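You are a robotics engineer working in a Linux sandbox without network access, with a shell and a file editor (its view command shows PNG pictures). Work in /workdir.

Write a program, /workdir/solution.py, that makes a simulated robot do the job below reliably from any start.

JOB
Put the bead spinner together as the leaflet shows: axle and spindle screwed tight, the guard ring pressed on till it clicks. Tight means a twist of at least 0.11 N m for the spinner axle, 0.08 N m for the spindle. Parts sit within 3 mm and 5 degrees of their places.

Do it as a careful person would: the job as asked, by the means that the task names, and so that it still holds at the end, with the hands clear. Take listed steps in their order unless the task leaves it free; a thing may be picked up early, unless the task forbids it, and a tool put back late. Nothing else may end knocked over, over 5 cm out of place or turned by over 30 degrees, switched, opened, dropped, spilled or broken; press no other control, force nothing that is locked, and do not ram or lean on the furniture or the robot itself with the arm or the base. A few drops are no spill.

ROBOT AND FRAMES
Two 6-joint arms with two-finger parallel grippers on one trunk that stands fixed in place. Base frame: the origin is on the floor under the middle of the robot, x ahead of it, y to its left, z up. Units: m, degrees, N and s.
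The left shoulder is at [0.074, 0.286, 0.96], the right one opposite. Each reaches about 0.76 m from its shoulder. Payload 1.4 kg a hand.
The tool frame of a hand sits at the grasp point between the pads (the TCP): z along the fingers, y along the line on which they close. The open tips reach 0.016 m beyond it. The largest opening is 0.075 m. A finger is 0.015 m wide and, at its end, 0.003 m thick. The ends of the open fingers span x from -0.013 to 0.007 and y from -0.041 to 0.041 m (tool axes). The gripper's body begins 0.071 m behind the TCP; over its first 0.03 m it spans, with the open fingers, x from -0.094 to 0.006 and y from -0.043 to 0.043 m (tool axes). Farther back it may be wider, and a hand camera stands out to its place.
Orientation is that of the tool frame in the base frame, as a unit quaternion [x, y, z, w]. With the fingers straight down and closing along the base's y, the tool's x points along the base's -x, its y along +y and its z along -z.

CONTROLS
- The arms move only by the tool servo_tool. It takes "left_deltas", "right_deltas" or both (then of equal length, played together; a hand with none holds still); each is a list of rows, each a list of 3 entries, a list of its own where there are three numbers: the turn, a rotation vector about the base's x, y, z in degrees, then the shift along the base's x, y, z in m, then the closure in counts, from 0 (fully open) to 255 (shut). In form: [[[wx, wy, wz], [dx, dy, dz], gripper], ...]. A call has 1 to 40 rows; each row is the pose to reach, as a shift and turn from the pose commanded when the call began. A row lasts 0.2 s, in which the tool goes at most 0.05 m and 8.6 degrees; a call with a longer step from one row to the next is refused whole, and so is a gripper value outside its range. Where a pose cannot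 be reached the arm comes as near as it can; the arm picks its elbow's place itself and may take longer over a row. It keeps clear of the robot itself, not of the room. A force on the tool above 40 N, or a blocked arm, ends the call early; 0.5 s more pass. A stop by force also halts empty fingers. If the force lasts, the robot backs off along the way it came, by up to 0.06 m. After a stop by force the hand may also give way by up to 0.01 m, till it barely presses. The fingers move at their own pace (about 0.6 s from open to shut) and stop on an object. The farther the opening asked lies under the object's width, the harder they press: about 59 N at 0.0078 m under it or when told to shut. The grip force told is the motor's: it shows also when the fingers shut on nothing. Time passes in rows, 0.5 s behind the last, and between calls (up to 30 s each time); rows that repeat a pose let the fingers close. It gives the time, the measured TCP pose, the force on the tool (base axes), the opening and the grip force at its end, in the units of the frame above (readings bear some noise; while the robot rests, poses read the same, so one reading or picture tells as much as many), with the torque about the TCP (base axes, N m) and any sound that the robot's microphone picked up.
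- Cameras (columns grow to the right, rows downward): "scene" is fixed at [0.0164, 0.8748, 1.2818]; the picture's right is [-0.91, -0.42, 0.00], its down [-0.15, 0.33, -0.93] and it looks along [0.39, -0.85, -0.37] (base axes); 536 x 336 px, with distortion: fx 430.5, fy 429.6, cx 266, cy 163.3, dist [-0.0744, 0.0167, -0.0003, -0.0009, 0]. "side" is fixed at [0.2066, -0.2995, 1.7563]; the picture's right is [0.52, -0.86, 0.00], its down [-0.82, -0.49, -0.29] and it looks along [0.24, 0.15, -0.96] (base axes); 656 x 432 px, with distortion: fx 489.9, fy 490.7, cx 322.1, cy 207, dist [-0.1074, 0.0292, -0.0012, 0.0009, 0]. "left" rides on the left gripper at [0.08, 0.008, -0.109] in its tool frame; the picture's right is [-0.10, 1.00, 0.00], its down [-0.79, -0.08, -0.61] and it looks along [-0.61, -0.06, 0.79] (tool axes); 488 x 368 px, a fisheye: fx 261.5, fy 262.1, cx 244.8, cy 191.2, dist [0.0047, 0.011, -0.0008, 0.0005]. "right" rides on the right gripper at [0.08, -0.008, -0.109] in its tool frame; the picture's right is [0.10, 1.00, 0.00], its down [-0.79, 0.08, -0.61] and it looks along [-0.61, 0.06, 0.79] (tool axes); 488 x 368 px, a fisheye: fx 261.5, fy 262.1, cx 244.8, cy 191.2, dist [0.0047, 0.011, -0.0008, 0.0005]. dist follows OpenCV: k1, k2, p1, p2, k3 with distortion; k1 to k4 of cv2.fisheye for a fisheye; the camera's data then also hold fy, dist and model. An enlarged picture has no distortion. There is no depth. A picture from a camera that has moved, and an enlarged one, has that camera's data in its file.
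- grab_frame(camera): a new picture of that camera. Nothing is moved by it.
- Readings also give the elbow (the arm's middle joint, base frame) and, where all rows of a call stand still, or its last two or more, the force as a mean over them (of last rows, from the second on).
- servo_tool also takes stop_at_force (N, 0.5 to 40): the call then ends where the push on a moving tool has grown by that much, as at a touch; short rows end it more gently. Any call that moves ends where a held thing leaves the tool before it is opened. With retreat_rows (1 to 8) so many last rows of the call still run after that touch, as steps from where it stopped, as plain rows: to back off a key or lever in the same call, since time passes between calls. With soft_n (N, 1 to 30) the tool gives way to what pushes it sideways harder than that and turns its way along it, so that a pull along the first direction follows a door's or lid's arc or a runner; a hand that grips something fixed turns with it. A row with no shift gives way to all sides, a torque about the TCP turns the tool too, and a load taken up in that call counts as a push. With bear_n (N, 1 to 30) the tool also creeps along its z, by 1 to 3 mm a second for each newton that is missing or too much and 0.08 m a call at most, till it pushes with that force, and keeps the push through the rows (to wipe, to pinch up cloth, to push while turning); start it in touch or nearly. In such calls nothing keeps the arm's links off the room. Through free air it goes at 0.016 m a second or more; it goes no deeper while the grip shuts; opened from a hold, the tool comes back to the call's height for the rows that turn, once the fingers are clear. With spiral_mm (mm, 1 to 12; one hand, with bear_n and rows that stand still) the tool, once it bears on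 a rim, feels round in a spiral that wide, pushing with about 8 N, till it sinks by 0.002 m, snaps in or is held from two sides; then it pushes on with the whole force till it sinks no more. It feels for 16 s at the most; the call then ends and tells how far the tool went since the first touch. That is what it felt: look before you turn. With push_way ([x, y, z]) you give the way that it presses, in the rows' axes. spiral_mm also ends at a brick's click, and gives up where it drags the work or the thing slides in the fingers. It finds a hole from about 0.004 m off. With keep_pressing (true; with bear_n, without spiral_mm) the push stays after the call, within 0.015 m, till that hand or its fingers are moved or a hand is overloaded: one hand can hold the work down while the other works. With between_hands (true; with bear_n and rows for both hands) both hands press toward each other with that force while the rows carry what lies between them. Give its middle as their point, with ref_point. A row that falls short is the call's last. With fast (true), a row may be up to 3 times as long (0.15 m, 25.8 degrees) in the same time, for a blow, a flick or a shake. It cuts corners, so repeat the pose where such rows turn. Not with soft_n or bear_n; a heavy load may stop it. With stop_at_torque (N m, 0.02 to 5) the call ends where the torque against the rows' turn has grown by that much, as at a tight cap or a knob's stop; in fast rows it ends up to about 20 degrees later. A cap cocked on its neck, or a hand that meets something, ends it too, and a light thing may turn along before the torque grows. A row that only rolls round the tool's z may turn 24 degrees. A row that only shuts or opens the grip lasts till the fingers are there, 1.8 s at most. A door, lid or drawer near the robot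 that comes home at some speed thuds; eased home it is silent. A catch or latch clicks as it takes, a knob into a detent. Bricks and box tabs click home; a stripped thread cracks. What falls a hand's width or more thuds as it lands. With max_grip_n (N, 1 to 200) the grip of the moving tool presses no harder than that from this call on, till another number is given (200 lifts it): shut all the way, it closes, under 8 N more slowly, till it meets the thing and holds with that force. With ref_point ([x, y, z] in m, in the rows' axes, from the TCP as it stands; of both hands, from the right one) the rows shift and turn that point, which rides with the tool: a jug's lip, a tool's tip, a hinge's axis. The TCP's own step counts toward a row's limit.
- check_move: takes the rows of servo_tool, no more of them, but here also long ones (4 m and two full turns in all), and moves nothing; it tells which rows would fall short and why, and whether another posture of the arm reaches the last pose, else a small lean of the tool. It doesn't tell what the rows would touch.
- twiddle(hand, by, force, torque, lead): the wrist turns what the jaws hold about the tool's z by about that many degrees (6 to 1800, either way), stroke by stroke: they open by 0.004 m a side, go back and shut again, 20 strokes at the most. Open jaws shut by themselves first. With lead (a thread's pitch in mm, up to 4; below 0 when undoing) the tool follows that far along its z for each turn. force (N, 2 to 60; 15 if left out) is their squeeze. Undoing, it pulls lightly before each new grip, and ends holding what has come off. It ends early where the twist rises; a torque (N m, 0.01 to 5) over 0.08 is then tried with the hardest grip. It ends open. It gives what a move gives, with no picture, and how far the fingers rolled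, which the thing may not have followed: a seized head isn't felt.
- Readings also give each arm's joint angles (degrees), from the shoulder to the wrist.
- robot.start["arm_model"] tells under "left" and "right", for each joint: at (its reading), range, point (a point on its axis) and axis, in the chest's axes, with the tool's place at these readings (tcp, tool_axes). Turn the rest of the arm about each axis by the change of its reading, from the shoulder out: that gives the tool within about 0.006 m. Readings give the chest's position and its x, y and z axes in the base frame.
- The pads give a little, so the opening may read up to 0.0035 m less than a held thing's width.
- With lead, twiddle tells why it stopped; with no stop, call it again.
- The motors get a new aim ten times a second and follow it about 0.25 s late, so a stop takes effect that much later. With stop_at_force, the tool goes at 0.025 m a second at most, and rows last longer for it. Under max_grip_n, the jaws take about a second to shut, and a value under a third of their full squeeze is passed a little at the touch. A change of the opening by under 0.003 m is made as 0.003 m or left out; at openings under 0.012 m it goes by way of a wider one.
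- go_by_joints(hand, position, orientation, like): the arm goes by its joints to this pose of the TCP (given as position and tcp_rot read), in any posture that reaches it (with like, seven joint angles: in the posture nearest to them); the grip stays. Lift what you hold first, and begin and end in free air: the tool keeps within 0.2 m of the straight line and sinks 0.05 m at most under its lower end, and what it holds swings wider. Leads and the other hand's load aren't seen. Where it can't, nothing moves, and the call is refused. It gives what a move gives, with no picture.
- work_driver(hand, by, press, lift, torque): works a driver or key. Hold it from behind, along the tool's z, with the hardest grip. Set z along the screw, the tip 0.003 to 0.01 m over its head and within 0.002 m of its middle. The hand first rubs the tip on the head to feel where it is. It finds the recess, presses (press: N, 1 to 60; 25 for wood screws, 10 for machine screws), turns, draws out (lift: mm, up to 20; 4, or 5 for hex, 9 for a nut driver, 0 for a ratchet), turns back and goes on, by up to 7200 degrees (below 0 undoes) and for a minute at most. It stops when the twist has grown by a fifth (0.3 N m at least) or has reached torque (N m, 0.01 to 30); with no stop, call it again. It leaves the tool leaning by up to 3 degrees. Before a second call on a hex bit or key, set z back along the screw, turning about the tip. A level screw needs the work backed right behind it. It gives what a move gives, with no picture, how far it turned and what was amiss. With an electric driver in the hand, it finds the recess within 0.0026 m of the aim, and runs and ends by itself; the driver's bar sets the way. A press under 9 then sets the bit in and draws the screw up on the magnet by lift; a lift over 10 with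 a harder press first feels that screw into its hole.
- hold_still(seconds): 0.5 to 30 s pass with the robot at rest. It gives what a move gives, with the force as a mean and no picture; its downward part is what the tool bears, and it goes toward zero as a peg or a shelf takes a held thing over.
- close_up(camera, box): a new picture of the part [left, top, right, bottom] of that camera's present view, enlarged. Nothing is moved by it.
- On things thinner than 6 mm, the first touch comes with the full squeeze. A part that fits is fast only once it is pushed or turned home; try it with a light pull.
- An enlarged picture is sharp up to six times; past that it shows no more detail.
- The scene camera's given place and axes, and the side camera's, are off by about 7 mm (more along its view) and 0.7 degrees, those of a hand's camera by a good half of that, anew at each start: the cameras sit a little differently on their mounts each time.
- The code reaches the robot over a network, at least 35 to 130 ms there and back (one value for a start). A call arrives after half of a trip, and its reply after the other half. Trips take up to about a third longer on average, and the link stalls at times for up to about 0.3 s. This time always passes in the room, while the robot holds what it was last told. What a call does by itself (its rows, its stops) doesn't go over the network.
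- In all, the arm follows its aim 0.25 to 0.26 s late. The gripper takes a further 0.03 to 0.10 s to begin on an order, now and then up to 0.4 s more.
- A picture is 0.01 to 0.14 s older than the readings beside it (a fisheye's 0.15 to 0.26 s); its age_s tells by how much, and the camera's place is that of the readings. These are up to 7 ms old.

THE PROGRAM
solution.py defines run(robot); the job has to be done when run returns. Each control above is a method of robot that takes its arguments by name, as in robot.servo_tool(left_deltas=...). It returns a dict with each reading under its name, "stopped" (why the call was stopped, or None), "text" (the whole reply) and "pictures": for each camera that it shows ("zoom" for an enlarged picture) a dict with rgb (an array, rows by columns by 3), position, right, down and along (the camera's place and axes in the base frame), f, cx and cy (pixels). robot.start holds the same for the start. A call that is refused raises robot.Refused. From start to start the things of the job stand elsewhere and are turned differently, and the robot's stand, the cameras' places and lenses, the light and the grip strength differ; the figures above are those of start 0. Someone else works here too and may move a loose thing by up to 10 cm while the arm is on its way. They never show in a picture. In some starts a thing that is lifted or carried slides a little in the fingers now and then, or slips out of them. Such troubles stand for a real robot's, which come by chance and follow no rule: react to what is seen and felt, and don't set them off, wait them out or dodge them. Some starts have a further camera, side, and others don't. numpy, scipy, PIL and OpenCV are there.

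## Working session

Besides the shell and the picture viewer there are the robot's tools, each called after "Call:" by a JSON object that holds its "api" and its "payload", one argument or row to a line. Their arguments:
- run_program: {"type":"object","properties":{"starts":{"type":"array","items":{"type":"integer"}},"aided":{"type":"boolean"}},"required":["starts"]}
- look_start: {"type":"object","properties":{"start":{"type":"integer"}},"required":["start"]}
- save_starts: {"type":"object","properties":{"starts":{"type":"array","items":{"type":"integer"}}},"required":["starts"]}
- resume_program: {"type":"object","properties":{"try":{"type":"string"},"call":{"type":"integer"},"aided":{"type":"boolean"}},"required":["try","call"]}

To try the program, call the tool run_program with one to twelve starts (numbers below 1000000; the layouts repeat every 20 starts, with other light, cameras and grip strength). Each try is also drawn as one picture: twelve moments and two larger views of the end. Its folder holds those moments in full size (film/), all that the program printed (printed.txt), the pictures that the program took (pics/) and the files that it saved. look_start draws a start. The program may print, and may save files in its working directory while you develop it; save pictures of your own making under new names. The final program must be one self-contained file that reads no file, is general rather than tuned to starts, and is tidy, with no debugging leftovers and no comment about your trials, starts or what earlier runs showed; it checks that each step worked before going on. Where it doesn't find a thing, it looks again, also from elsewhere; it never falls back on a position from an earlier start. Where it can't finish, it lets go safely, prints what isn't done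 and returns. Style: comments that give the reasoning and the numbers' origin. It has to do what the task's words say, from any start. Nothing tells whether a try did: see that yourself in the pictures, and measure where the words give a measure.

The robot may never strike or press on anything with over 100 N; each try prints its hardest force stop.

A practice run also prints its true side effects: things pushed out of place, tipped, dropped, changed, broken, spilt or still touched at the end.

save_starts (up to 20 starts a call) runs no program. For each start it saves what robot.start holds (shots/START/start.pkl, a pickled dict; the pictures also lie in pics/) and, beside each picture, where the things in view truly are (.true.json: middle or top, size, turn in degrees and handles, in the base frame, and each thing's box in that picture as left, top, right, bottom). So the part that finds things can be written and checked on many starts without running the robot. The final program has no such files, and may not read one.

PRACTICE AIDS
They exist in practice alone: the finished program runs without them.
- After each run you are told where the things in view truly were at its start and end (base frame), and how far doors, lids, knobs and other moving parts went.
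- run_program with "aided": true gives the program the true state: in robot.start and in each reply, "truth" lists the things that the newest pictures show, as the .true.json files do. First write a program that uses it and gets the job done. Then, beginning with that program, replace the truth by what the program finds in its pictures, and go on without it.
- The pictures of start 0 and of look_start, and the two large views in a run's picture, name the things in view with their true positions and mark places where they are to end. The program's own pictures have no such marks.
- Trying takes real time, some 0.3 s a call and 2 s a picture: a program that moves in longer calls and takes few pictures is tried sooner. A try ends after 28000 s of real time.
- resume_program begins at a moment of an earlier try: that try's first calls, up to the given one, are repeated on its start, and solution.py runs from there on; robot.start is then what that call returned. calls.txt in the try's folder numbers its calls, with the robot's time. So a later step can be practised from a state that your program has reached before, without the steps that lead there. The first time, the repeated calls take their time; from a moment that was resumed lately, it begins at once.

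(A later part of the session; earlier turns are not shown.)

```bash
cd /workdir; cat src/g_handling.py
```

```text
# ---------------------------------------------------------------- taking and bringing things

class Bench:
    """The two hands, what they know of the things before them, and how they handle them."""

    def __init__(self, robot):
        self.calibration = Calibration()
        self.hands = {side: Hand(robot, side, self.calibration) for side in ARM_BASE}
        self.parts = kit()
        self.rack, self.surveys = None, 0
        self.clutter, self.front, self.left = np.zeros((0, 3)), 0.0, 0.0

    # -- what is where

    @property
    def foot(self):
        return self.calibration.foot

    def seat(self, part):
        return self.foot @ pose(part.seat)

    def place(self, part):
        return raised(self.seat(part), part.proud) if part.mounted else part.place

    def fixtures(self):
        foot = [(FOOT, self.foot)] if self.surveys else []
        if self.rack is None:
            return foot
        return foot + [(RACK, self.rack)] + [(PEG, self.rack @ pose(x * X)) for x in PEGS]

    def placed(self, but):
        return [part for part in self.parts if part is not but and self.place(part) is not None]

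    def things(self, but=None):
        """(shape, pose) of all that is known to stand or lie about."""
        return self.fixtures() + [(part.shape, self.place(part)) for part in self.placed(but)]

    def space(self, but=None, more=()):
        return Space([self.clutter, *more]
                     + [carry(place, shape.surface(4 * MM)[0]) for shape, place in self.fixtures()]
                     + [carry(self.place(part), part.bulk) for part in self.placed(but)])

    def covers(self, hand, shapes, near, but=None):
        """What may hide these shapes at a point from a hand's camera."""
        things = self.things(but) + ([(hand.part.shape, hand.tool @ hand.held)] if hand.part else [])
        return [(shape, place) for shape, place in things if shape not in shapes
                and np.linalg.norm(carry(place, shape.middle) - near) < shape.size / 2 + 0.09]

    # -- getting about

    def travel(self, hand, target):
        """Take the lowest way on which the hand, and the part in it, stay clear of everything."""
        side, start, other = hand.side, hand.meant, self.hands[OTHER[hand.side]]
        space = self.space(more=[carry(other.tool, gripper(round(other.opening, 3)))])

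        def gap(tool):
            bulk = carry(tool @ hand.held, hand.part.bulk) if hand.part else tool[None, :3, 3]
            return min(space.clearance(tool, hand.opening), space.distance(bulk), bulk[:, 2].min() - TABLE)

        ends = [joints_for(side, start), joints_for(side, target)]
        if ends[1] is None:
            raise Trouble(f"the {side} arm cannot reach there")
        enough, ways = min(0.02, 0.8 * gap(start), 0.8 * gap(target)), []
        for lift in (None, 0, 0.03, 0.06, 0.1, 0.15, 0.21):
            over = [overhead(side, t, max(start[2, 3], target[2, 3]) + lift)
                    for t in (start, target) if lift is not None]
            path = sweep(side, [ends[0], *over, ends[1]])
            ways.append((-min(gap(t) for a, b in zip([start] + path, path)
                              for t in straight(a, b, 0.02, 5)), path))
            if -ways[-1][0] >= enough:
                break
        hand.follow(cheapest(ways)[1])

    def park(self, hand):
        if np.linalg.norm((hand.meant - PARKED[hand.side])[:3, 3]) > 0.04:
            self.travel(hand, PARKED[hand.side])

    def use(self, side):
        """That hand, with the other one out of its way."""
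        self.park(self.hands[OTHER[side]])
        return self.hands[side]

    # -- looking

    def sight(self, hand):
        """Fit the foot in the whole view, which tells where the hand really is."""
        view, calibration = hand.picture(), self.calibration
        if not hand.part:
            hand.find_mount(view.lens)
            view.mount = hand.mount

        def fit_foot():
            return Fit(view, FOOT, self.foot, calibration.foot_spread(hand),
                       self.covers(hand, [FOOT], self.foot[:3, 3]))

        fit = fit_foot() if self.surveys else None
        if fit is None or fit.support < 0.5:
            found = search([view], FOOT, [resting(FOOT)], rise=8 * MM)
            if found and found.merit > 0.55:
                calibration.foot_is_near(found.pose)
                self.surveys = max(1, self.surveys)
                fit = fit_foot()
        seen = fit is not None and fit.support > 0.5 and fit.count > 25
        if seen:
            calibration.observe(hand, fit)
        return view, seen

    def look(self, hand, shape, place, doubt, but=None, detail=None):
        """Fit a shape in an enlarged picture of where it should be, or of one point of it."""
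        middle = carry(place, shape.middle) if detail is None else detail
        size = 0.65 * shape.size if detail is None else 0.05
        view = hand.picture(middle, size + 2 * np.sqrt(doubt.diagonal()[:3].max()))
        own = [member for member, _ in shape.members] if isinstance(shape, Stack) else [shape]
        return Fit(view, shape, place, doubt, self.covers(hand, own, middle, but))

    def hand_over(self, point):
        """Bring a hand's camera over a point, as steeply as there is room for, and give that hand."""
        space = self.space()
        _, side, tool = cheapest([(space.cost(side, tool, WIDEST) + angle(tool[:3, 2], -Z) / 30, side, tool)
                                  for side in self.hands for turn in (-30, 0, 30)
                                  for tool in lookouts(side, point, turn, 0.22)], "no camera gets near enough")
        self.travel(self.use(side), tool)
        return self.hands[side]

    def inspect(self, part):
        """See from close by just how a part lies."""
        shape, middle = part.shape, carry(part.place, part.shape.middle)
        hand = self.hand_over(middle)
        view = hand.picture(middle, shape.size)
        places = [at_rest(shape, rest, part.place) for rest in part.rests if rest[2, 2] < 0.9]
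        fit = max((Fit(view, shape, place, rest_spread(shape, place, 7 * MM, 2 * MM)) for place in places),
                  key=lambda fit: fit.support)
        if fit.support < 0.35:
            self.lose(part)
        part.place = settled(shape, part.rests, fit.pose)

    def survey(self):
        """Look over the table with both hands, from other places each time, and find everything."""
        for x, y, heading in ((0.34, 0.06, -20), (0.34, -0.08, -35), (0.36, 0.2, 0), (0.42, 0.04, -30)):
            if not self.surveys:
                self.travel(self.use("left"), pose([x, y, 1.02], leaning(heading, 8)))
                self.sight(self.hands["left"])
        if not self.surveys:
            raise Trouble("the foot is not to be seen")
        views, change = [], (0, -20, 15)[(self.surveys - 1) % 3]
        self.surveys += 1
        for side, hand in self.hands.items():
            outward = -ARM_SIGN[side]
            for back, aside, turn in ((0.02, 0, -25), (0.06, 0.07, 35), (0.06, 0.18, 0)):
                point = self.foot[:3, 3] + [-back, outward * aside, 0]
                for tool in lookouts(side, point, outward * (turn + change), 0.33)[:1]:
                    self.travel(self.use(side), tool)
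                    views.append((self.sight(hand)[0], self.foot))
        # Each view stands right against the foot as that was reckoned at the time.
        for view, foot_then in views:
            if np.linalg.norm(difference(foot_then, self.foot)[:3]) < 0.02:
                view.tool = self.foot @ inv(foot_then) @ view.tool
        self.find_all([view for view, _ in views])

    def find_all(self, views):
        """Find the rack and the loose parts, the big ones first: what is found is not taken twice."""
        loose = [part for part in self.parts if not part.mounted]
        self.rack = None
        for part in loose:
            part.place = None
        fit = search(views, RACK, [resting(RACK)], self.things())
        if fit and fit.merit > 0.5:
            self.rack = squared(RACK, fit.pose)
            if self.rack[0, 0] < 0:                    # the needle's end is the far one
                self.rack = self.rack @ pose(r=rot(Z, 180))
        for part in sorted(loose, key=lambda part: (part.slot is not None, part.seat[2])):
            fit = self.find_in_rack(views, part) or search(views, part.shape, part.rests, [
                (shape, place) for shape, place in self.things() if isinstance(shape, Lathe)])
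            if fit and fit.merit > 0.35:
                part.place = settled(part.shape, part.rests, fit.pose)
        self.clutter, self.front, self.left = clutter(views, self.things())

    def find_in_rack(self, views, part):
        if self.rack is not None and part.slot is not None:
            place = pose(carry(self.rack, part.slot))
            fits = [Fit(view, part.shape, place, rest_spread(part.shape, place, 3 * MM, 1.5 * MM),
                        [(RACK, self.rack)]) for view in views]
            for fit in fits:
                fit.merit = fit.support * ramp(fit.count, 6, 14)
            best = sorted(fits, key=lambda fit: fit.merit)[-2:]
            return best[1] if best[0].merit > 0.3 else None

    # -- taking

    def approach(self, side, part, tool, opening, alone=True):
        """Come down to a pose at a part, looking at it on the way. Gives the hand and the part's pose."""
        hand, place = self.use(side) if alone else self.hands[side], self.place(part)
        relative = inv(place) @ tool
        hand.open(opening)
        self.travel(hand, raised(tool, part.standoff))
        for height, doubt in ((part.standoff, 7 * MM), (0.02, 3 * MM)):
            hand.settle(raised(place @ relative, height), 2 * MM)
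            fit = self.look(hand, part.shape, place, rest_spread(part.shape, place, doubt, doubt / 2.5), part)
            if fit.support < 0.25 or np.linalg.norm((fit.pose - place)[:3, 3]) > 3 * doubt:
                self.lose(part)
            place = pose(fit.pose[:3, 3], place[:3, :3]) if place[2, 2] > 0.9 else squared(part.shape, fit.pose)
        hand.settle(place @ relative, 1.2 * MM, 6 * MM)
        return hand, place

    @staticmethod
    def lose(part):
        part.place, part.mounted = None, part.mounted and part.fast
        raise Trouble(f"the {part.name} is not where it should be")

    def take(self, part, side, tool, held, width, opening):
        hand, _ = self.approach(side, part, tool, opening)
        hand.shut(30)
        part.place, part.mounted = None, False
        if not hand.holds(width):
            raise Trouble(f"the fingers missed the {part.name}")
        hand.part, hand.held = part, held
        hand.go(raised(hand.tool, 0.035), 6 * MM)
        return hand

    def check_grip(self, hand):
        """See how the part sits in the fingers now. It may have slid, or swung between the pads."""
        part, fits = hand.part, []
        for slide, sway in ((2 * MM, 4), (6 * MM, 20)):
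            if hand.is_holding and not any(fit.support > 0.65 for fit in fits):
                place = hand.tool @ hand.held
                doubt = spread([slide, 0.7 * MM, slide], [1.5, sway, 1.5], hand.tool[:3, :3],
                               place[:3, 3] - carry(hand.tool, PAD))
                fits.append(self.look(hand, part.shape, place, doubt))
        best = max(fits, key=lambda fit: fit.support, default=None)
        if best is None or best.support < 0.35:
            raise Trouble(f"the {part.name} is not as it should be in the fingers")
        hand.held = inv(best.view.tool) @ best.pose

    def let_go(self, hand, opening, height):
        hand.open(opening)
        hand.part = None
        hand.go(raised(hand.tool, height), 0.012)

    def ways_to_fetch(self, part):
        """A function that gives the cheapest (cost, side, tool pose, grip) in which to take the part
        from a place so that it can be put in, or None."""
        space, seat = self.space(part), raised(self.seat(part), 5 * MM)
        ends = [(cheapest(space.ways(side, seat, held, part.opening, 0.08)), side, held)
                for side in self.hands for held in part.grips]

        def way(place):
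            turns = range(-180, 180, 10) if place[2, 2] > 0.9 else ACROSS
            return cheapest([(cost + end[0], side, tool, held) for end, side, held in ends if end
                             for cost, tool in space.ways(side, place, held, part.opening, part.standoff, turns)])

        return way

    def lay_ready(self, part, way):
        """See to it that there is a way to fetch a loose part, by laying it anew if need be."""
        if part.place[2, 2] < 0.9:
            self.inspect(part)
        for _ in range(3):
            if way(part.place):
                return
            self.lay_anew(part, lambda place: (way(place) or [np.inf])[0])
        raise Trouble(f"no arm can take the {part.name} as it has to be put in")

    def fetch(self, part):
        way = self.ways_to_fetch(part)
        self.lay_ready(part, way)
        return self.take(part, *way(part.place)[1:], part.width, part.opening)

    # -- laying down

    def free_places(self, part, near):
        """Ways for a part to rest on the table, well clear of all else and of the edges."""
        spots = plan_grid(0.02).reshape(-1, 3)
        room = self.space(part).tree.query(spots + 0.01 * Z)[0] - part.shape.size / 2
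        free = ((room > 8 * MM) & (spots[:, 0] > max(0.25, self.front + 0.04))
                & (spots[:, 0] < min(0.48, self.foot[0, 3] + 0.04)) & (spots[:, 1] < self.left - 0.05))
        merit = 6 * np.minimum(room, 0.03) - np.linalg.norm((spots - near)[:, :2], axis=1)
        chosen = []
        for spot in spots[free][np.argsort(-merit[free])]:
            if len(chosen) < 5 and all(np.linalg.norm(spot - other) > 0.05 for other in chosen):
                chosen.append(spot)
        return [pose(spot * [1, 1, 0], rot(Z, heading)) @ part.rests[0]
                for spot in chosen for heading in range(0, 360, 15)]

    def lay_anew(self, part, later):
        """Take a lying part by its waist and lay it where the cost of what comes later is least."""
        if part.waist is None or part.place[2, 2] > 0.9:
            raise Trouble(f"no arm has room at the {part.name}")
        space, (height, width) = self.space(part), part.waist
        opening = (width + 14) * MM
        grips = [pose(r=rot(Z, roll)) @ grip((0, 0, height), lean, (0, 0, 12))
                 for lean in range(50, 140, 10) for roll in (0, 180)]
        takes = [(*way, side, held) for side in self.hands for held in grips
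                 for way in [cheapest(space.ways(side, part.place, held, opening, part.standoff, ACROSS))] if way]
        options = []
        for place in self.free_places(part, part.place[:3, 3]):
            after = later(place) + 2 * np.linalg.norm((place - part.place)[:3, 3])
            options += [(cost + space.cost(side, place @ inv(held), opening, 0.04) + 2 * after, side, tool, held, place)
                        for cost, tool, side, held in takes if np.isfinite(after)]
        _, side, tool, held, place = cheapest(options, f"no arm has room at the {part.name}")
        self.lay_down(self.take(part, side, tool, held, width * MM, opening), place)

    def lay_down(self, hand, place):
        part = hand.part
        self.travel(hand, raised(place @ inv(hand.held), 0.035))
        tool = place @ inv(hand.held)
        hand.settle(raised(tool, 8 * MM), 2 * MM)
        hand.press(straight(hand.meant, raised(tool, -2 * MM), 3 * MM), 1, PAD)
        self.let_go(hand, min(hand.opening + 20 * MM, WIDEST), part.standoff)
        fit = self.look(hand, part.shape, place, rest_spread(part.shape, place, 5 * MM, 2 * MM))
        if fit.support < 0.35:
            self.lose(part)
        part.place = settled(part.shape, part.rests, fit.pose)

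    def put_aside(self, hand):
        """Lay what the hand holds on a free place of the table."""
        space = self.space()
        self.lay_down(hand, cheapest(
            [(space.cost(hand.side, place @ inv(hand.held), hand.opening + 20 * MM, hand.part.standoff), place)
             for place in self.free_places(hand.part, hand.tool[:3, 3])], "no place to lay it down")[1])

    # -- putting in

    def put_in(self, hand, turn, mark, mouth, sink, heights):
        """Bring the held part over its seat, turned so, and lower it till it has gone in.

        The mark is what the camera steers by, as (shape, pose on the foot). The part's lower end
        goes in at the mouth, so far above the seat, and has gone in if it sinks so far from there.
        The looks are taken from these heights above the mouth."""
        part, (shape, on_foot) = hand.part, mark
        entry = inv(on_foot) @ pose(part.seat + mouth * Z)

        def over(height, aside=0):
            return pose(carry(place, entry[:3, 3]) + height * Z + aside, turn) @ inv(hand.held)

        place = self.foot @ on_foot
        self.travel(hand, over(heights[0]))
        if self.sight(hand)[1] and np.linalg.norm((self.foot @ on_foot - place)[:3, 3]) > 0.02:
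            raise Trouble("the foot has been moved")
        place, ahead = self.foot @ on_foot, unit(-hand.tool[:3, 0] * [1, 1, 0] + hand.tool[:3, 2] * [1, 1, 0])
        # A picture tells the distance worst, so misses are tried nearer and farther first.
        for along, across in ((0, 0), (1.2, 0), (-1.2, 0), (0, 1.2), (0, -1.2), (2.4, 0), (-2.4, 0)):
            for height in heights:
                self.check_grip(hand)
                hand.settle(over(height))
                fit = self.look(hand, shape, place, spread(2.5 * MM, [0.6, 0.6, 0.5]),
                                detail=carry(place, entry[:3, 3]) if shape is FOOT else None)
                if fit.support < 0.2:
                    raise Trouble(f"the place for the {part.name} is not to be seen")
                place = fit.pose
            heights, aside = heights[-1:], (along * ahead + across * np.cross(Z, ahead)) * MM
            hand.settle(over(2.5 * MM, aside), 0.6 * MM, 0.01)
            hand.press(straight(hand.meant, over(-sink, aside), 2.5 * MM), 1.5, hand.held[:3, 3])
            if (hand.tool @ hand.held - place @ entry)[2, 3] < -0.6 * sink:
                return over
            hand.queue([hand.meant])
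            hand.go(over(5 * MM, aside), 3 * MM)
        raise Trouble(f"the {part.name} does not go in")

    def confirm(self, hand, part, proud):
        """See that a part which was let go sits so far above its seat."""
        part.mounted, part.proud = True, proud
        self.sight(hand)
        place = self.place(part)
        fit = self.look(hand, part.shape, place, spread([2 * MM, 2 * MM, 2.5 * MM], [2, 2, 0.01]), part)
        if fit.support < 0.25 or np.abs((fit.pose - place)[:3, 3]).max() > 4.5 * MM:
            self.lose(part)
```

```bash
cd /workdir; cat src/d_hands.py src/f_bench.py
```

```text
# ---------------------------------------------------------------- knowing where the hands are

class Calibration:
    """A Kalman filter for what the joint readings lack, with the foot as its landmark.

    Each arm has six lasting joint offsets and six that come from play and change as the joint
    moves. The last three entries are the foot's x, y and yaw."""

    # Spreads in degrees. The tool is read much better in place than in direction, so the offsets
    # that tip it come with others that keep it where it is.
    LASTING = np.array([0.6, 0.5, 0.5, 0.9, 1.4, 2.5])
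    TIPPING = np.array([-0.4, 1.25, -1.05, 1.45, 0, 0])
    PLAY = np.array([0.25, 0.2, 0.2, 0.3, 0.5, 0.8])
    FIRST = {"left": 0, "right": 12}

    def __init__(self):
        self.state = np.zeros(27)
        self.cov = np.diag(np.r_[self.LASTING, self.PLAY, self.LASTING, self.PLAY, 1, 1, 90] ** 2)
        for i in self.FIRST.values():
            self.cov[i:i + 6, i:i + 6] += np.outer(self.TIPPING, self.TIPPING)

    @property
    def foot(self):
        return pose([*self.state[24:26], TABLE], rot(Z, self.state[26]))

    def error(self, side, play=1):
        i = self.FIRST[side]
        return self.state[i:i + 6] + play * self.state[i + 6:i + 12]

    def joints_moved(self, side, travel):
        i = np.arange(6) + self.FIRST[side] + 6
        keep = np.ones(27)
        keep[i] = np.exp(-travel / 3)
        self.state *= keep
        self.cov *= np.outer(keep, keep)
        self.cov[i, i] += self.PLAY ** 2 * (1 - keep[i] ** 2)

    def foot_may_have_moved(self, shift, turn):
        self.cov[24:, 24:] += np.diag([shift, shift, turn]) ** 2

    def foot_is_near(self, place):
        self.state[24:] = *place[:2, 3], bearing_of(place[:3, 0])
        self.cov[24:], self.cov[:, 24:] = 0, 0
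        self.foot_may_have_moved(0.01, 4)

    def slopes(self, hand, place):
        """How a thing's place, as this hand sees it, hangs on the hand's joint errors."""
        slope, back = np.zeros((6, 27)), inv(hand.tool) @ place
        for j, i in enumerate(self.FIRST[hand.side] + np.arange(6)):
            nudged = chain(hand.side, hand.joints + 0.01 * np.eye(6)[j])[0]
            slope[:, i] = slope[:, i + 6] = -100 * difference(place, nudged @ back)
        return slope

    def foot_slopes(self, hand):
        slope = self.slopes(hand, self.foot)
        slope[[0, 1, 5], [24, 25, 26]] = 1
        return slope

    def foot_spread(self, hand):
        """How far from its expected pose this hand may find the foot, generously."""
        slope = self.foot_slopes(hand)
        return 2 * slope @ self.cov @ slope.T + spread(1 * MM, 0.4)

    def observe(self, hand, fit):
        """Take in a fit of the foot, and move the fit along with the hand's new estimate."""
        before, slope = hand.tool, self.foot_slopes(hand)
        noise = np.linalg.inv(fit.information + fit.prior) + spread(0.2 * MM, 0.2)
        gap = difference(self.foot, fit.pose)
        if gap @ np.linalg.solve(slope @ self.cov @ slope.T + noise, gap) > 40:
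            self.foot_may_have_moved(np.linalg.norm(gap[:2]), abs(gap[5]))
        gain = self.cov @ slope.T @ np.linalg.inv(slope @ self.cov @ slope.T + noise)
        self.state += gain @ gap
        self.cov -= gain @ slope @ self.cov
        fit.view.tool = hand.tool
        fit.pose = hand.tool @ inv(before) @ fit.pose


def eased(steps):
    """Shares of a way, one a row, that begin and end slowly with at most 1 / steps in a row."""
    n = max(1, int(np.ceil(1.3 * steps)))
    s = np.arange(1, n + 1) / n
    return s - 0.3 * np.sin(2 * np.pi * s) / (2 * np.pi)


def straight(start, end, step=0.02, turn_step=5.0):
    d = difference(start, end)
    steps = max(np.linalg.norm(d[:3]) / step, np.linalg.norm(d[3:]) / turn_step)
    return [moved(start, s * d) for s in eased(steps)]


def arc(start, centre, degrees):
    """Poses of a turn about the upright through a point."""
    return [turned(start, rot(Z, s * degrees), centre) for s in eased(abs(degrees) / 8)]


def sweep(side, corners):
    """Poses on a way through these joint angles. Joints that turn evenly stay in their ranges."""
    way = [corners[0]] * 2
    for a, b in zip(corners, corners[1:]):
        probe = [chain(side, q)[0] for q in np.linspace(a, b, 7)]
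        d = 6 * np.array([difference(*pair) for pair in zip(probe, probe[1:])]).reshape(-1, 2, 3)
        rows = (np.linalg.norm(d, axis=2).max(0) / [0.04, 7.5]).max()
        way += list(np.linspace(a, b, int(np.ceil(rows)) + 1)[1:])
    way += [corners[-1]] * 2
    return [chain(side, np.mean(way[i:i + 3], axis=0))[0] for i in range(len(way) - 2)]


def overhead(side, t, level):
    """Joint angles over a pose at this height, drawn back and tipped as far as the arm needs."""
    up, back = raised(t, max(0.0, level - t[2, 3])), unit((ARM_BASE[side] - t[:3, 3]) * [1, 1, 0])
    for pull in np.arange(0, 0.3, 0.005):
        q = joints_for(side, shifted(up, pull * back))
        if q is not None and q[2] > JOINT_RANGE[2, 0]:
            return np.clip(q, *JOINT_RANGE.T)
    return joints_for(side, t)


class Hand:
    """One arm with its gripper and camera. All poses are true ones, as far as they are known."""

    # A moving joint trails its aim by so many degrees.
    FRICTION = np.array([0.1, 0.38, 0.08, 0.18, 0.2, 0.15])
    # N m for a radian between a joint and its aim, measured by pressing on the table.
    STIFFNESS = np.array([70, 70, 65, 9, 5.5, 4.5])

    def __init__(self, robot, side, calibration):
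        self.robot, self.side, self.calibration = robot, side, calibration
        self.read, self.reply = None, robot.start
        self.take(robot.start)
        picture = robot.start["pictures"][side]
        self.given_mount = self.mount = inv(chain(side, self.read)[0]) @ camera_pose(picture)
        self.tint = table_tint(picture["rgb"])
        self.mount_support = 0.0
        self.part, self.held = None, np.eye(4)         # what it carries, and its pose in the tool frame
        self.closure = round(255 * max(0.0, 1 - self.opening / WIDEST))
        # A joint's aim is the angle wanted, plus its sag, its friction and the load it is to bear.
        self.aim, self.wanted, self.rows = self.read, self.read, []
        self.sag, self.slack, self.push = np.zeros(6), np.zeros(6), np.zeros(3)
        self.find_mount(picture)

    # -- readings

    def take(self, reply):
        self.reply, self.opening = reply, reply[self.side + "_gripper_width"]
        self.note(pose(reply[self.side + "_position"],
                       Rotation.from_quat(reply[self.side + "_tcp_rot"]).as_matrix()))

    def note(self, read_pose):
        read = joints_for(self.side, read_pose)
        if self.read is not None:
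            self.calibration.joints_moved(self.side, np.maximum(abs(read - self.read) - 0.1, 0))
        self.read = read

    @property
    def joints(self):
        return self.read + self.calibration.error(self.side)

    @property
    def tool(self):
        return chain(self.side, self.joints)[0]

    # -- the camera

    def find_mount(self, picture):
        """The fingers are in every picture; where they show tells how the camera really sits."""
        view = View(picture, self.tint, np.eye(4), self.given_mount, None)
        for depth in (0, -5 * MM, 5 * MM):
            fit = Fit(view, Fingers(self.opening), pose(depth * unit(-view.mount[:3, 3])),
                      spread(4 * MM, 0.3))
            if fit.support > self.mount_support:
                self.mount, self.mount_support = inv(fit.pose) @ self.given_mount, fit.support

    def picture(self, at=None, radius=0.0):
        """The whole view, or an enlarged one of what lies within the radius of a point."""
        if at is None:
            picture = self.robot.grab_frame(camera=self.side)["pictures"][self.side]
        else:
            lens = self.robot.start["pictures"][self.side]
            size = np.array(lens["rgb"].shape[1::-1])
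            p = carry(inv(self.tool @ self.mount), at)
            half = np.clip(lens["f"] * radius / np.linalg.norm(p), 40, 150)
            middle = np.clip(to_pixels(lens, p), half, size - half)
            corners = [int(v) for v in (*(middle - half), *(middle + half))]
            picture = self.robot.close_up(camera=self.side, box=corners)["pictures"]["zoom"]
        self.note(camera_pose(picture) @ inv(self.given_mount))
        return View(picture, self.tint, self.tool, self.mount, self.opening)

    # -- moving

    def load(self, q, force, at):
        """The lead of the joints' aims that makes a point of the tool push with this force."""
        if np.linalg.norm(force) < 1e-6:
            return 0.0
        point = [carry(chain(self.side, q + d)[0], at) for d in np.r_[np.zeros((1, 6)), 0.01 * np.eye(6)]]
        return np.degrees((point[1:] - point[0]) @ force / np.radians(0.01) / self.STIFFNESS)

    def queue(self, path, push=np.zeros(3), at=np.zeros(3)):
        """Add a row for each pose, in which that point of the tool pushes with that force."""
        change = push - self.push
        rising = int(np.ceil(np.linalg.norm(change) / 3))            # 3 N in a row
        error = self.calibration.error(self.side)
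        way = [joints_for(self.side, t) for t in path + path[-1:] * (rising - len(path))]
        if any(q is None for q in way):
            raise Trouble(f"the {self.side} arm cannot reach there")
        for i, q in enumerate(way):
            travel, self.wanted = q - error - self.wanted, q - error
            trail = np.sign(travel) * self.FRICTION
            self.slack = trail + (self.slack - trail) * np.exp(-abs(travel) / 0.15)
            if i < rising:
                self.push = self.push + change / rising
            self.rows.append((self.wanted + self.sag + self.slack + self.load(q, self.push, at),
                              self.closure))

    def queue_grip(self, width):
        """Add a row that only opens or shuts; it lasts till the fingers are there."""
        aim = self.rows[-1][0] if self.rows else self.aim
        self.rows.append((aim, self.closure))
        self.closure = round(255 * (1 - width / WIDEST))
        self.rows.append((aim, self.closure))

    def play(self, **options):
        """Send the rows, within the limits of a row and of a call, and a last one to come to rest."""
        rows, self.rows = self.rows + self.rows[-1:], []
        poses, closures = [chain(self.side, self.aim)[0]], [None]
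        for aim, closure in rows:
            last = poses[-1]
            d = difference(last, chain(self.side, aim)[0])
            n = int(max(np.linalg.norm(d[:3]) / 0.048, np.linalg.norm(d[3:]) / 8.4)) + 1
            poses += [moved(last, d * (i + 1) / n) for i in range(n)]
            closures += [closure] * n
        for first in range(0, len(poses) - 1, 40):
            deltas = [self.row(poses[first], poses[i], closures[i])
                      for i in range(first + 1, min(first + 41, len(poses)))]
            self.take(self.robot.servo_tool(**{self.side + "_deltas": deltas}, **options))
            if self.reply["stopped"] or "out of reach" in self.reply["text"]:
                self.wanted, self.aim, self.push = self.read, self.read + self.sag, np.zeros(3)
                self.closure = deltas[0][2]
                raise Trouble(self.reply["stopped"] or f"the {self.side} arm fell short")
        self.aim = rows[-1][0]

    @staticmethod
    def row(start, end, closure):
        d = difference(start, end)
        return [d[3:].tolist(), d[:3].tolist(), closure]

    def can_follow(self, path):
        """Whether the robot's own check finds these poses clear of its body and its other arm."""
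        rows = [self.row(self.meant, t, self.closure) for t in path[::-1][::len(path) // 40 + 1][::-1]]
        return "fall short" not in self.robot.check_move(**{self.side + "_deltas": rows})["text"]

    @property
    def meant(self):
        """The pose that the tool was last sent to."""
        return chain(self.side, self.wanted + self.calibration.error(self.side))[0]

    def follow(self, path):
        """Go through poses in free air; what the tool then misses its pose by is put down to sag.
        Part of a small miss is chance, and is not worth correcting."""
        self.queue(path)
        self.play()
        miss = self.wanted - self.read
        self.sag = np.clip(self.sag + miss - 0.4 * np.clip(miss, -0.4, 0.4), -4, 4)

    def press(self, path, force, at):
        """Go through poses while a point of the tool pushes down so hard."""
        self.queue(path, -force * Z, at)
        self.play()

    def go(self, target, step=0.02):
        self.follow(straight(self.meant, target, step))

    def settle(self, target, within=1.0 * MM, step=0.02):
        """Go to a pose and correct what the readings show to be left."""
        for _ in range(4):
            self.go(target, step)
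            if np.linalg.norm(difference(self.tool, target)[:3] * [1, 1, 0.5]) < within:
                break

    def open(self, width):
        """Take the load off where the tool has got to, and open."""
        self.queue([self.tool if self.push.any() else self.meant])
        self.queue_grip(width)
        self.play()

    def shut(self, squeeze):
        self.queue_grip(0)
        self.play(max_grip_n=squeeze)

    @property
    def is_holding(self):
        return self.closure == 255 and self.opening > 1.8 * MM       # shut on nothing, it reads 1 mm

    def holds(self, width):
        """Whether something this wide is gripped. The pads give, so the opening reads less."""
        return self.is_holding and width - 4 * MM < self.opening < width + 2 * MM

    def twist(self, readings):
        """The torque against a clockwise turn, friction included, as a mean of several readings."""
        replies = [self.reply] + [self.robot.hold_still(seconds=0.5) for _ in range(readings - 1)]
        return np.mean([reply[self.side + "_wrist_torque"][2] for reply in replies])


# ---------------------------------------------------------------- the kit, and ways to hold it

def grip(point, lean, pad):
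    """A part's pose in the tool frame when that point of the pads lies on this point of the part
    (both in mm) and the fingers lean so far from the part's axis."""
    return inv(pose(np.array(point) * MM, leaning(0, lean)) @ pose(-np.array(pad) * MM))


class Part:
    """A part of the kit, with its seat in the foot's frame, the ways (tilt, level) in which it may
    rest, its width in the grips in which it can be put in, and its slot in the rack; all in mm."""

    def __init__(self, name, shape, seat, rests, width, grips, waist=None, slot=None):
        self.name, self.shape, self.seat = name, shape, np.array(seat) * MM
        self.rests = [resting(shape, *rest) for rest in rests]
        self.width, self.grips = width * MM, grips
        self.opening = min(self.width + 18 * MM, 0.052)
        self.waist = waist             # height and width at which to take it when it lies
        self.slot = slot and np.array(slot) * MM
        self.bulk, self.standoff = shape.surface(4 * MM)[0], 0.055
        self.place = None              # its pose while it is loose and in no hand, if that is known
        self.mounted, self.proud, self.fast = False, 0.0, False


def kit():
    """The parts in the leaflet's order. Levels: 15 on the rack, 20.5 on the foot."""
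    def bearing(name, seat, slot):
        # On the bare table only the very ends of the fingers can take it.
        return Part(name, BEARING, (-23, 0, seat), [(0, 0), (0, 15), (0, 25)], 22,
                    [grip((0, 0, 3.5), lean, (1, 0, 11)) for lean in (0, 10, 20, 30, 40)]
                    + [grip((0, 0, 5), lean, (2, 0, 14)) for lean in (0, 15, 30)], slot=(slot, 0, 25))

    # Axle and spindle lie on the table, so they are taken across and end up in level fingers.
    axle = Part("axle", AXLE, (-23, 0, 11.5), [(90, 0), (105, 0), (90, 20.5)], 7,
                [grip((0, 0, 40), lean, (0, 0, 9)) for lean in (64, 67, 70)], (14.4, 26))
    sleeve = Part("sleeve", SLEEVE, (-23, 0, 40.5), [(0, 0), (0, 25), (90, 0), (90, 20.5)], 14,
                  [grip((0, 0, 10), lean, (1, 0, 11)) for lean in (0, 10, 20, 30, 40)]
                  + [grip((0, 0, 8), 68, (0, 0, 12))], (8, 14), (-48, 0, 25))
    bowl = Part("bowl", BOWL, (-23, 0, 34), [(0, 0)], 34,
                [grip((0, 0, 40), lean, (0, 0, 8)) for lean in (5, 15, 25, 35, 45)])
    ring = Part("guard ring", RING, (-23, 0, 62), [(0, 0)], 3.6,
                [grip((0, side * 37.7, 15.5), lean, (3.5, 0, 17.5))
                 for side in (1, -1) for lean in (5, 15, 25, 35, 45)])
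    spindle = Part("spindle", SPINDLE, (-23, 0, 82), [(97, 0), (97, 20.5)], 12.8,
                   [grip((0, 0, 50), lean, (0, 0, 11.5)) for lean in (70, 73, 76)], (36, 13.6))
    needle = Part("needle", NEEDLE, (63, 0, 4), [(90, 0), (90, 20.5), (0, 4)], 12,
                  [grip((0, 0, 38), lean, (0, 0, 11)) for lean in (15, 30, 45, 55)]
                  + [grip((0, 0, 38), 57, (-2, 0, 13.5))], (25, 12), (81, 0, 4))
    # The fingers must pass the hook, whichever way it points.
    needle.bulk = np.vstack([needle.bulk, STEM] + [HOOK[::4] @ rot(Z, a) for a in range(0, 360, 20)])
    needle.opening, needle.standoff = 0.056, 0.085
    return (axle, bearing("first bearing", 33.5, -90), sleeve, bearing("second bearing", 56.5, -6), bowl,
            ring, spindle, needle)


# ---------------------------------------------------------------- choosing poses

@functools.cache
def gripper(opening):
    """Points on the fingers, the gripper's body, the wrist and the camera, in the tool frame."""
    plate = np.array([(x, y, z) for z in np.linspace(FINGER_Z[0], TIP, 17)
                      for sweep_x in [np.interp(z, FINGER_Z, FINGER_SWEEP)]
                      for x in np.linspace(sweep_x, FINGER_EDGE, int((FINGER_EDGE - sweep_x) / 0.006) + 2)
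                      for y in (0, np.interp(z, FINGER_Z, FINGER_BACK))]) + opening / 2 * Y
    solids = [((-0.094, -0.045, -0.14), (0.006, 0.045, -0.066)),
              ((-0.08, -0.035, -0.2), (-0.01, 0.035, -0.14)),
              ((0.006, -0.022, -0.124), (0.094, 0.022, -0.094))]
    return np.vstack([plate, plate * [1, -1, 1]] + [box(*np.array(s), 0.012) for s in solids])


class Space:
    """What is in the way, as a cloud of points."""

    # The front of the robot's own platform, with the margin that the robot keeps from it.
    PLATFORM = box(np.array([0.16, -0.44, 0.72]), np.array([0.175, 0.44, 0.84]), 8 * MM)
    FAR = 0.03

    def __init__(self, clouds):
        self.tree = cKDTree(np.vstack([self.PLATFORM, *clouds]))

    def distance(self, points):
        return min(self.FAR, self.tree.query(points, distance_upper_bound=self.FAR)[0].min())

    def clearance(self, tool, opening):
        """How far the hand stays from things and from the table, which the tips may come near."""
        points = gripper(round(opening, 3))
        placed = carry(tool, points)
        over_table = (placed[:, 2] - TABLE + 3 * MM * (points[:, 2] > 0.008)).min()
        return over_table if over_table < 4 * MM else min(over_table, self.distance(placed))

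    def cost(self, side, tool, opening, rise=0.0):
        """What speaks against a pose and the way up from it: joints near their limits, and things
        near the hand. Points are about 4 mm apart, so anything nearer may be touching."""
        room = joint_room(side, tool)
        if room > 2 and rise:
            room = min(room, joint_room(side, raised(tool, rise)) + 3)
        gap = self.clearance(tool, opening) if room > 2 else 0
        if gap < 4 * MM:
            return np.inf
        return np.exp((2 - room) / 10) + 1.5 * np.exp((4 * MM - gap) / (5 * MM))

    def ways(self, side, place, held, opening, rise=0.0, turns=range(-180, 180, 10)):
        """(cost, tool pose) for a part at a place in one grip, all round the part's axis."""
        tools = [place @ pose(r=rot(Z, turn)) @ inv(held) for turn in turns]
        return [(self.cost(side, tool, opening, rise), tool) for tool in tools]

    def longest_stroke(self, sides, place, grips, opening, most, rise=0.055, apart_from=None):
        """The best clockwise stroke about a standing part: (cost, side, first tool pose, degrees).
        Another hand's pose may be given; the arms then need 65 degrees between their headings."""
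        strokes = []
        for side, held in itertools.product(sides, grips):
            costs, tools = zip(*self.ways(side, pose(place[:3, 3]), held, opening, rise))
            if apart_from is not None:
                costs = [cost if ARM_SIGN[side] * (bearing_of(tool[:3, 2]) - bearing_of(apart_from[:3, 2])) > 65
                         else np.inf for cost, tool in zip(costs, tools)]
            for first, steps in itertools.product(range(len(costs)), range(3, most // 10 + 1)):
                if steps <= first:
                    strokes.append((max(costs[first - steps:first + 1]) + 1.2 * most / (10 * steps),
                                    side, tools[first], 10 * steps))
        return cheapest(strokes, "no arm has room to turn it" if apart_from is None else None)


def cheapest(options, lack=None):
    """The option whose first entry, its cost, is least; Trouble or None if none is possible."""
    best = min(options, key=lambda option: option[0], default=[np.inf])
    if np.isfinite(best[0]):
        return best
    if lack:
        raise Trouble(lack)


def lookouts(side, point, turn, distance):
    """Tool poses from which a point shows in the half of the picture that the fingers leave free,
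    the steepest first."""
    axes = [leaning(bearing_of(point - ARM_BASE[side]) + turn, lean) for lean in range(0, 60, 5)]
    tools = [pose(point - r @ ([0.08, 0, -0.109] + distance * rot(Y, -19) @ Z), r) for r in axes]
    return [tool for tool in tools if joint_room(side, tool) > 5 and tool[0, 3] > 0.2]


PARKED = {"left": pose([0.22, 0.42, 0.98], leaning(30, 0)),
          "right": pose([0.22, -0.42, 0.98], leaning(-30, 0))}
OTHER = {"left": "right", "right": "left"}
ACROSS = range(-30, 40, 10)       # how far the fingers may be tipped across a lying part
```

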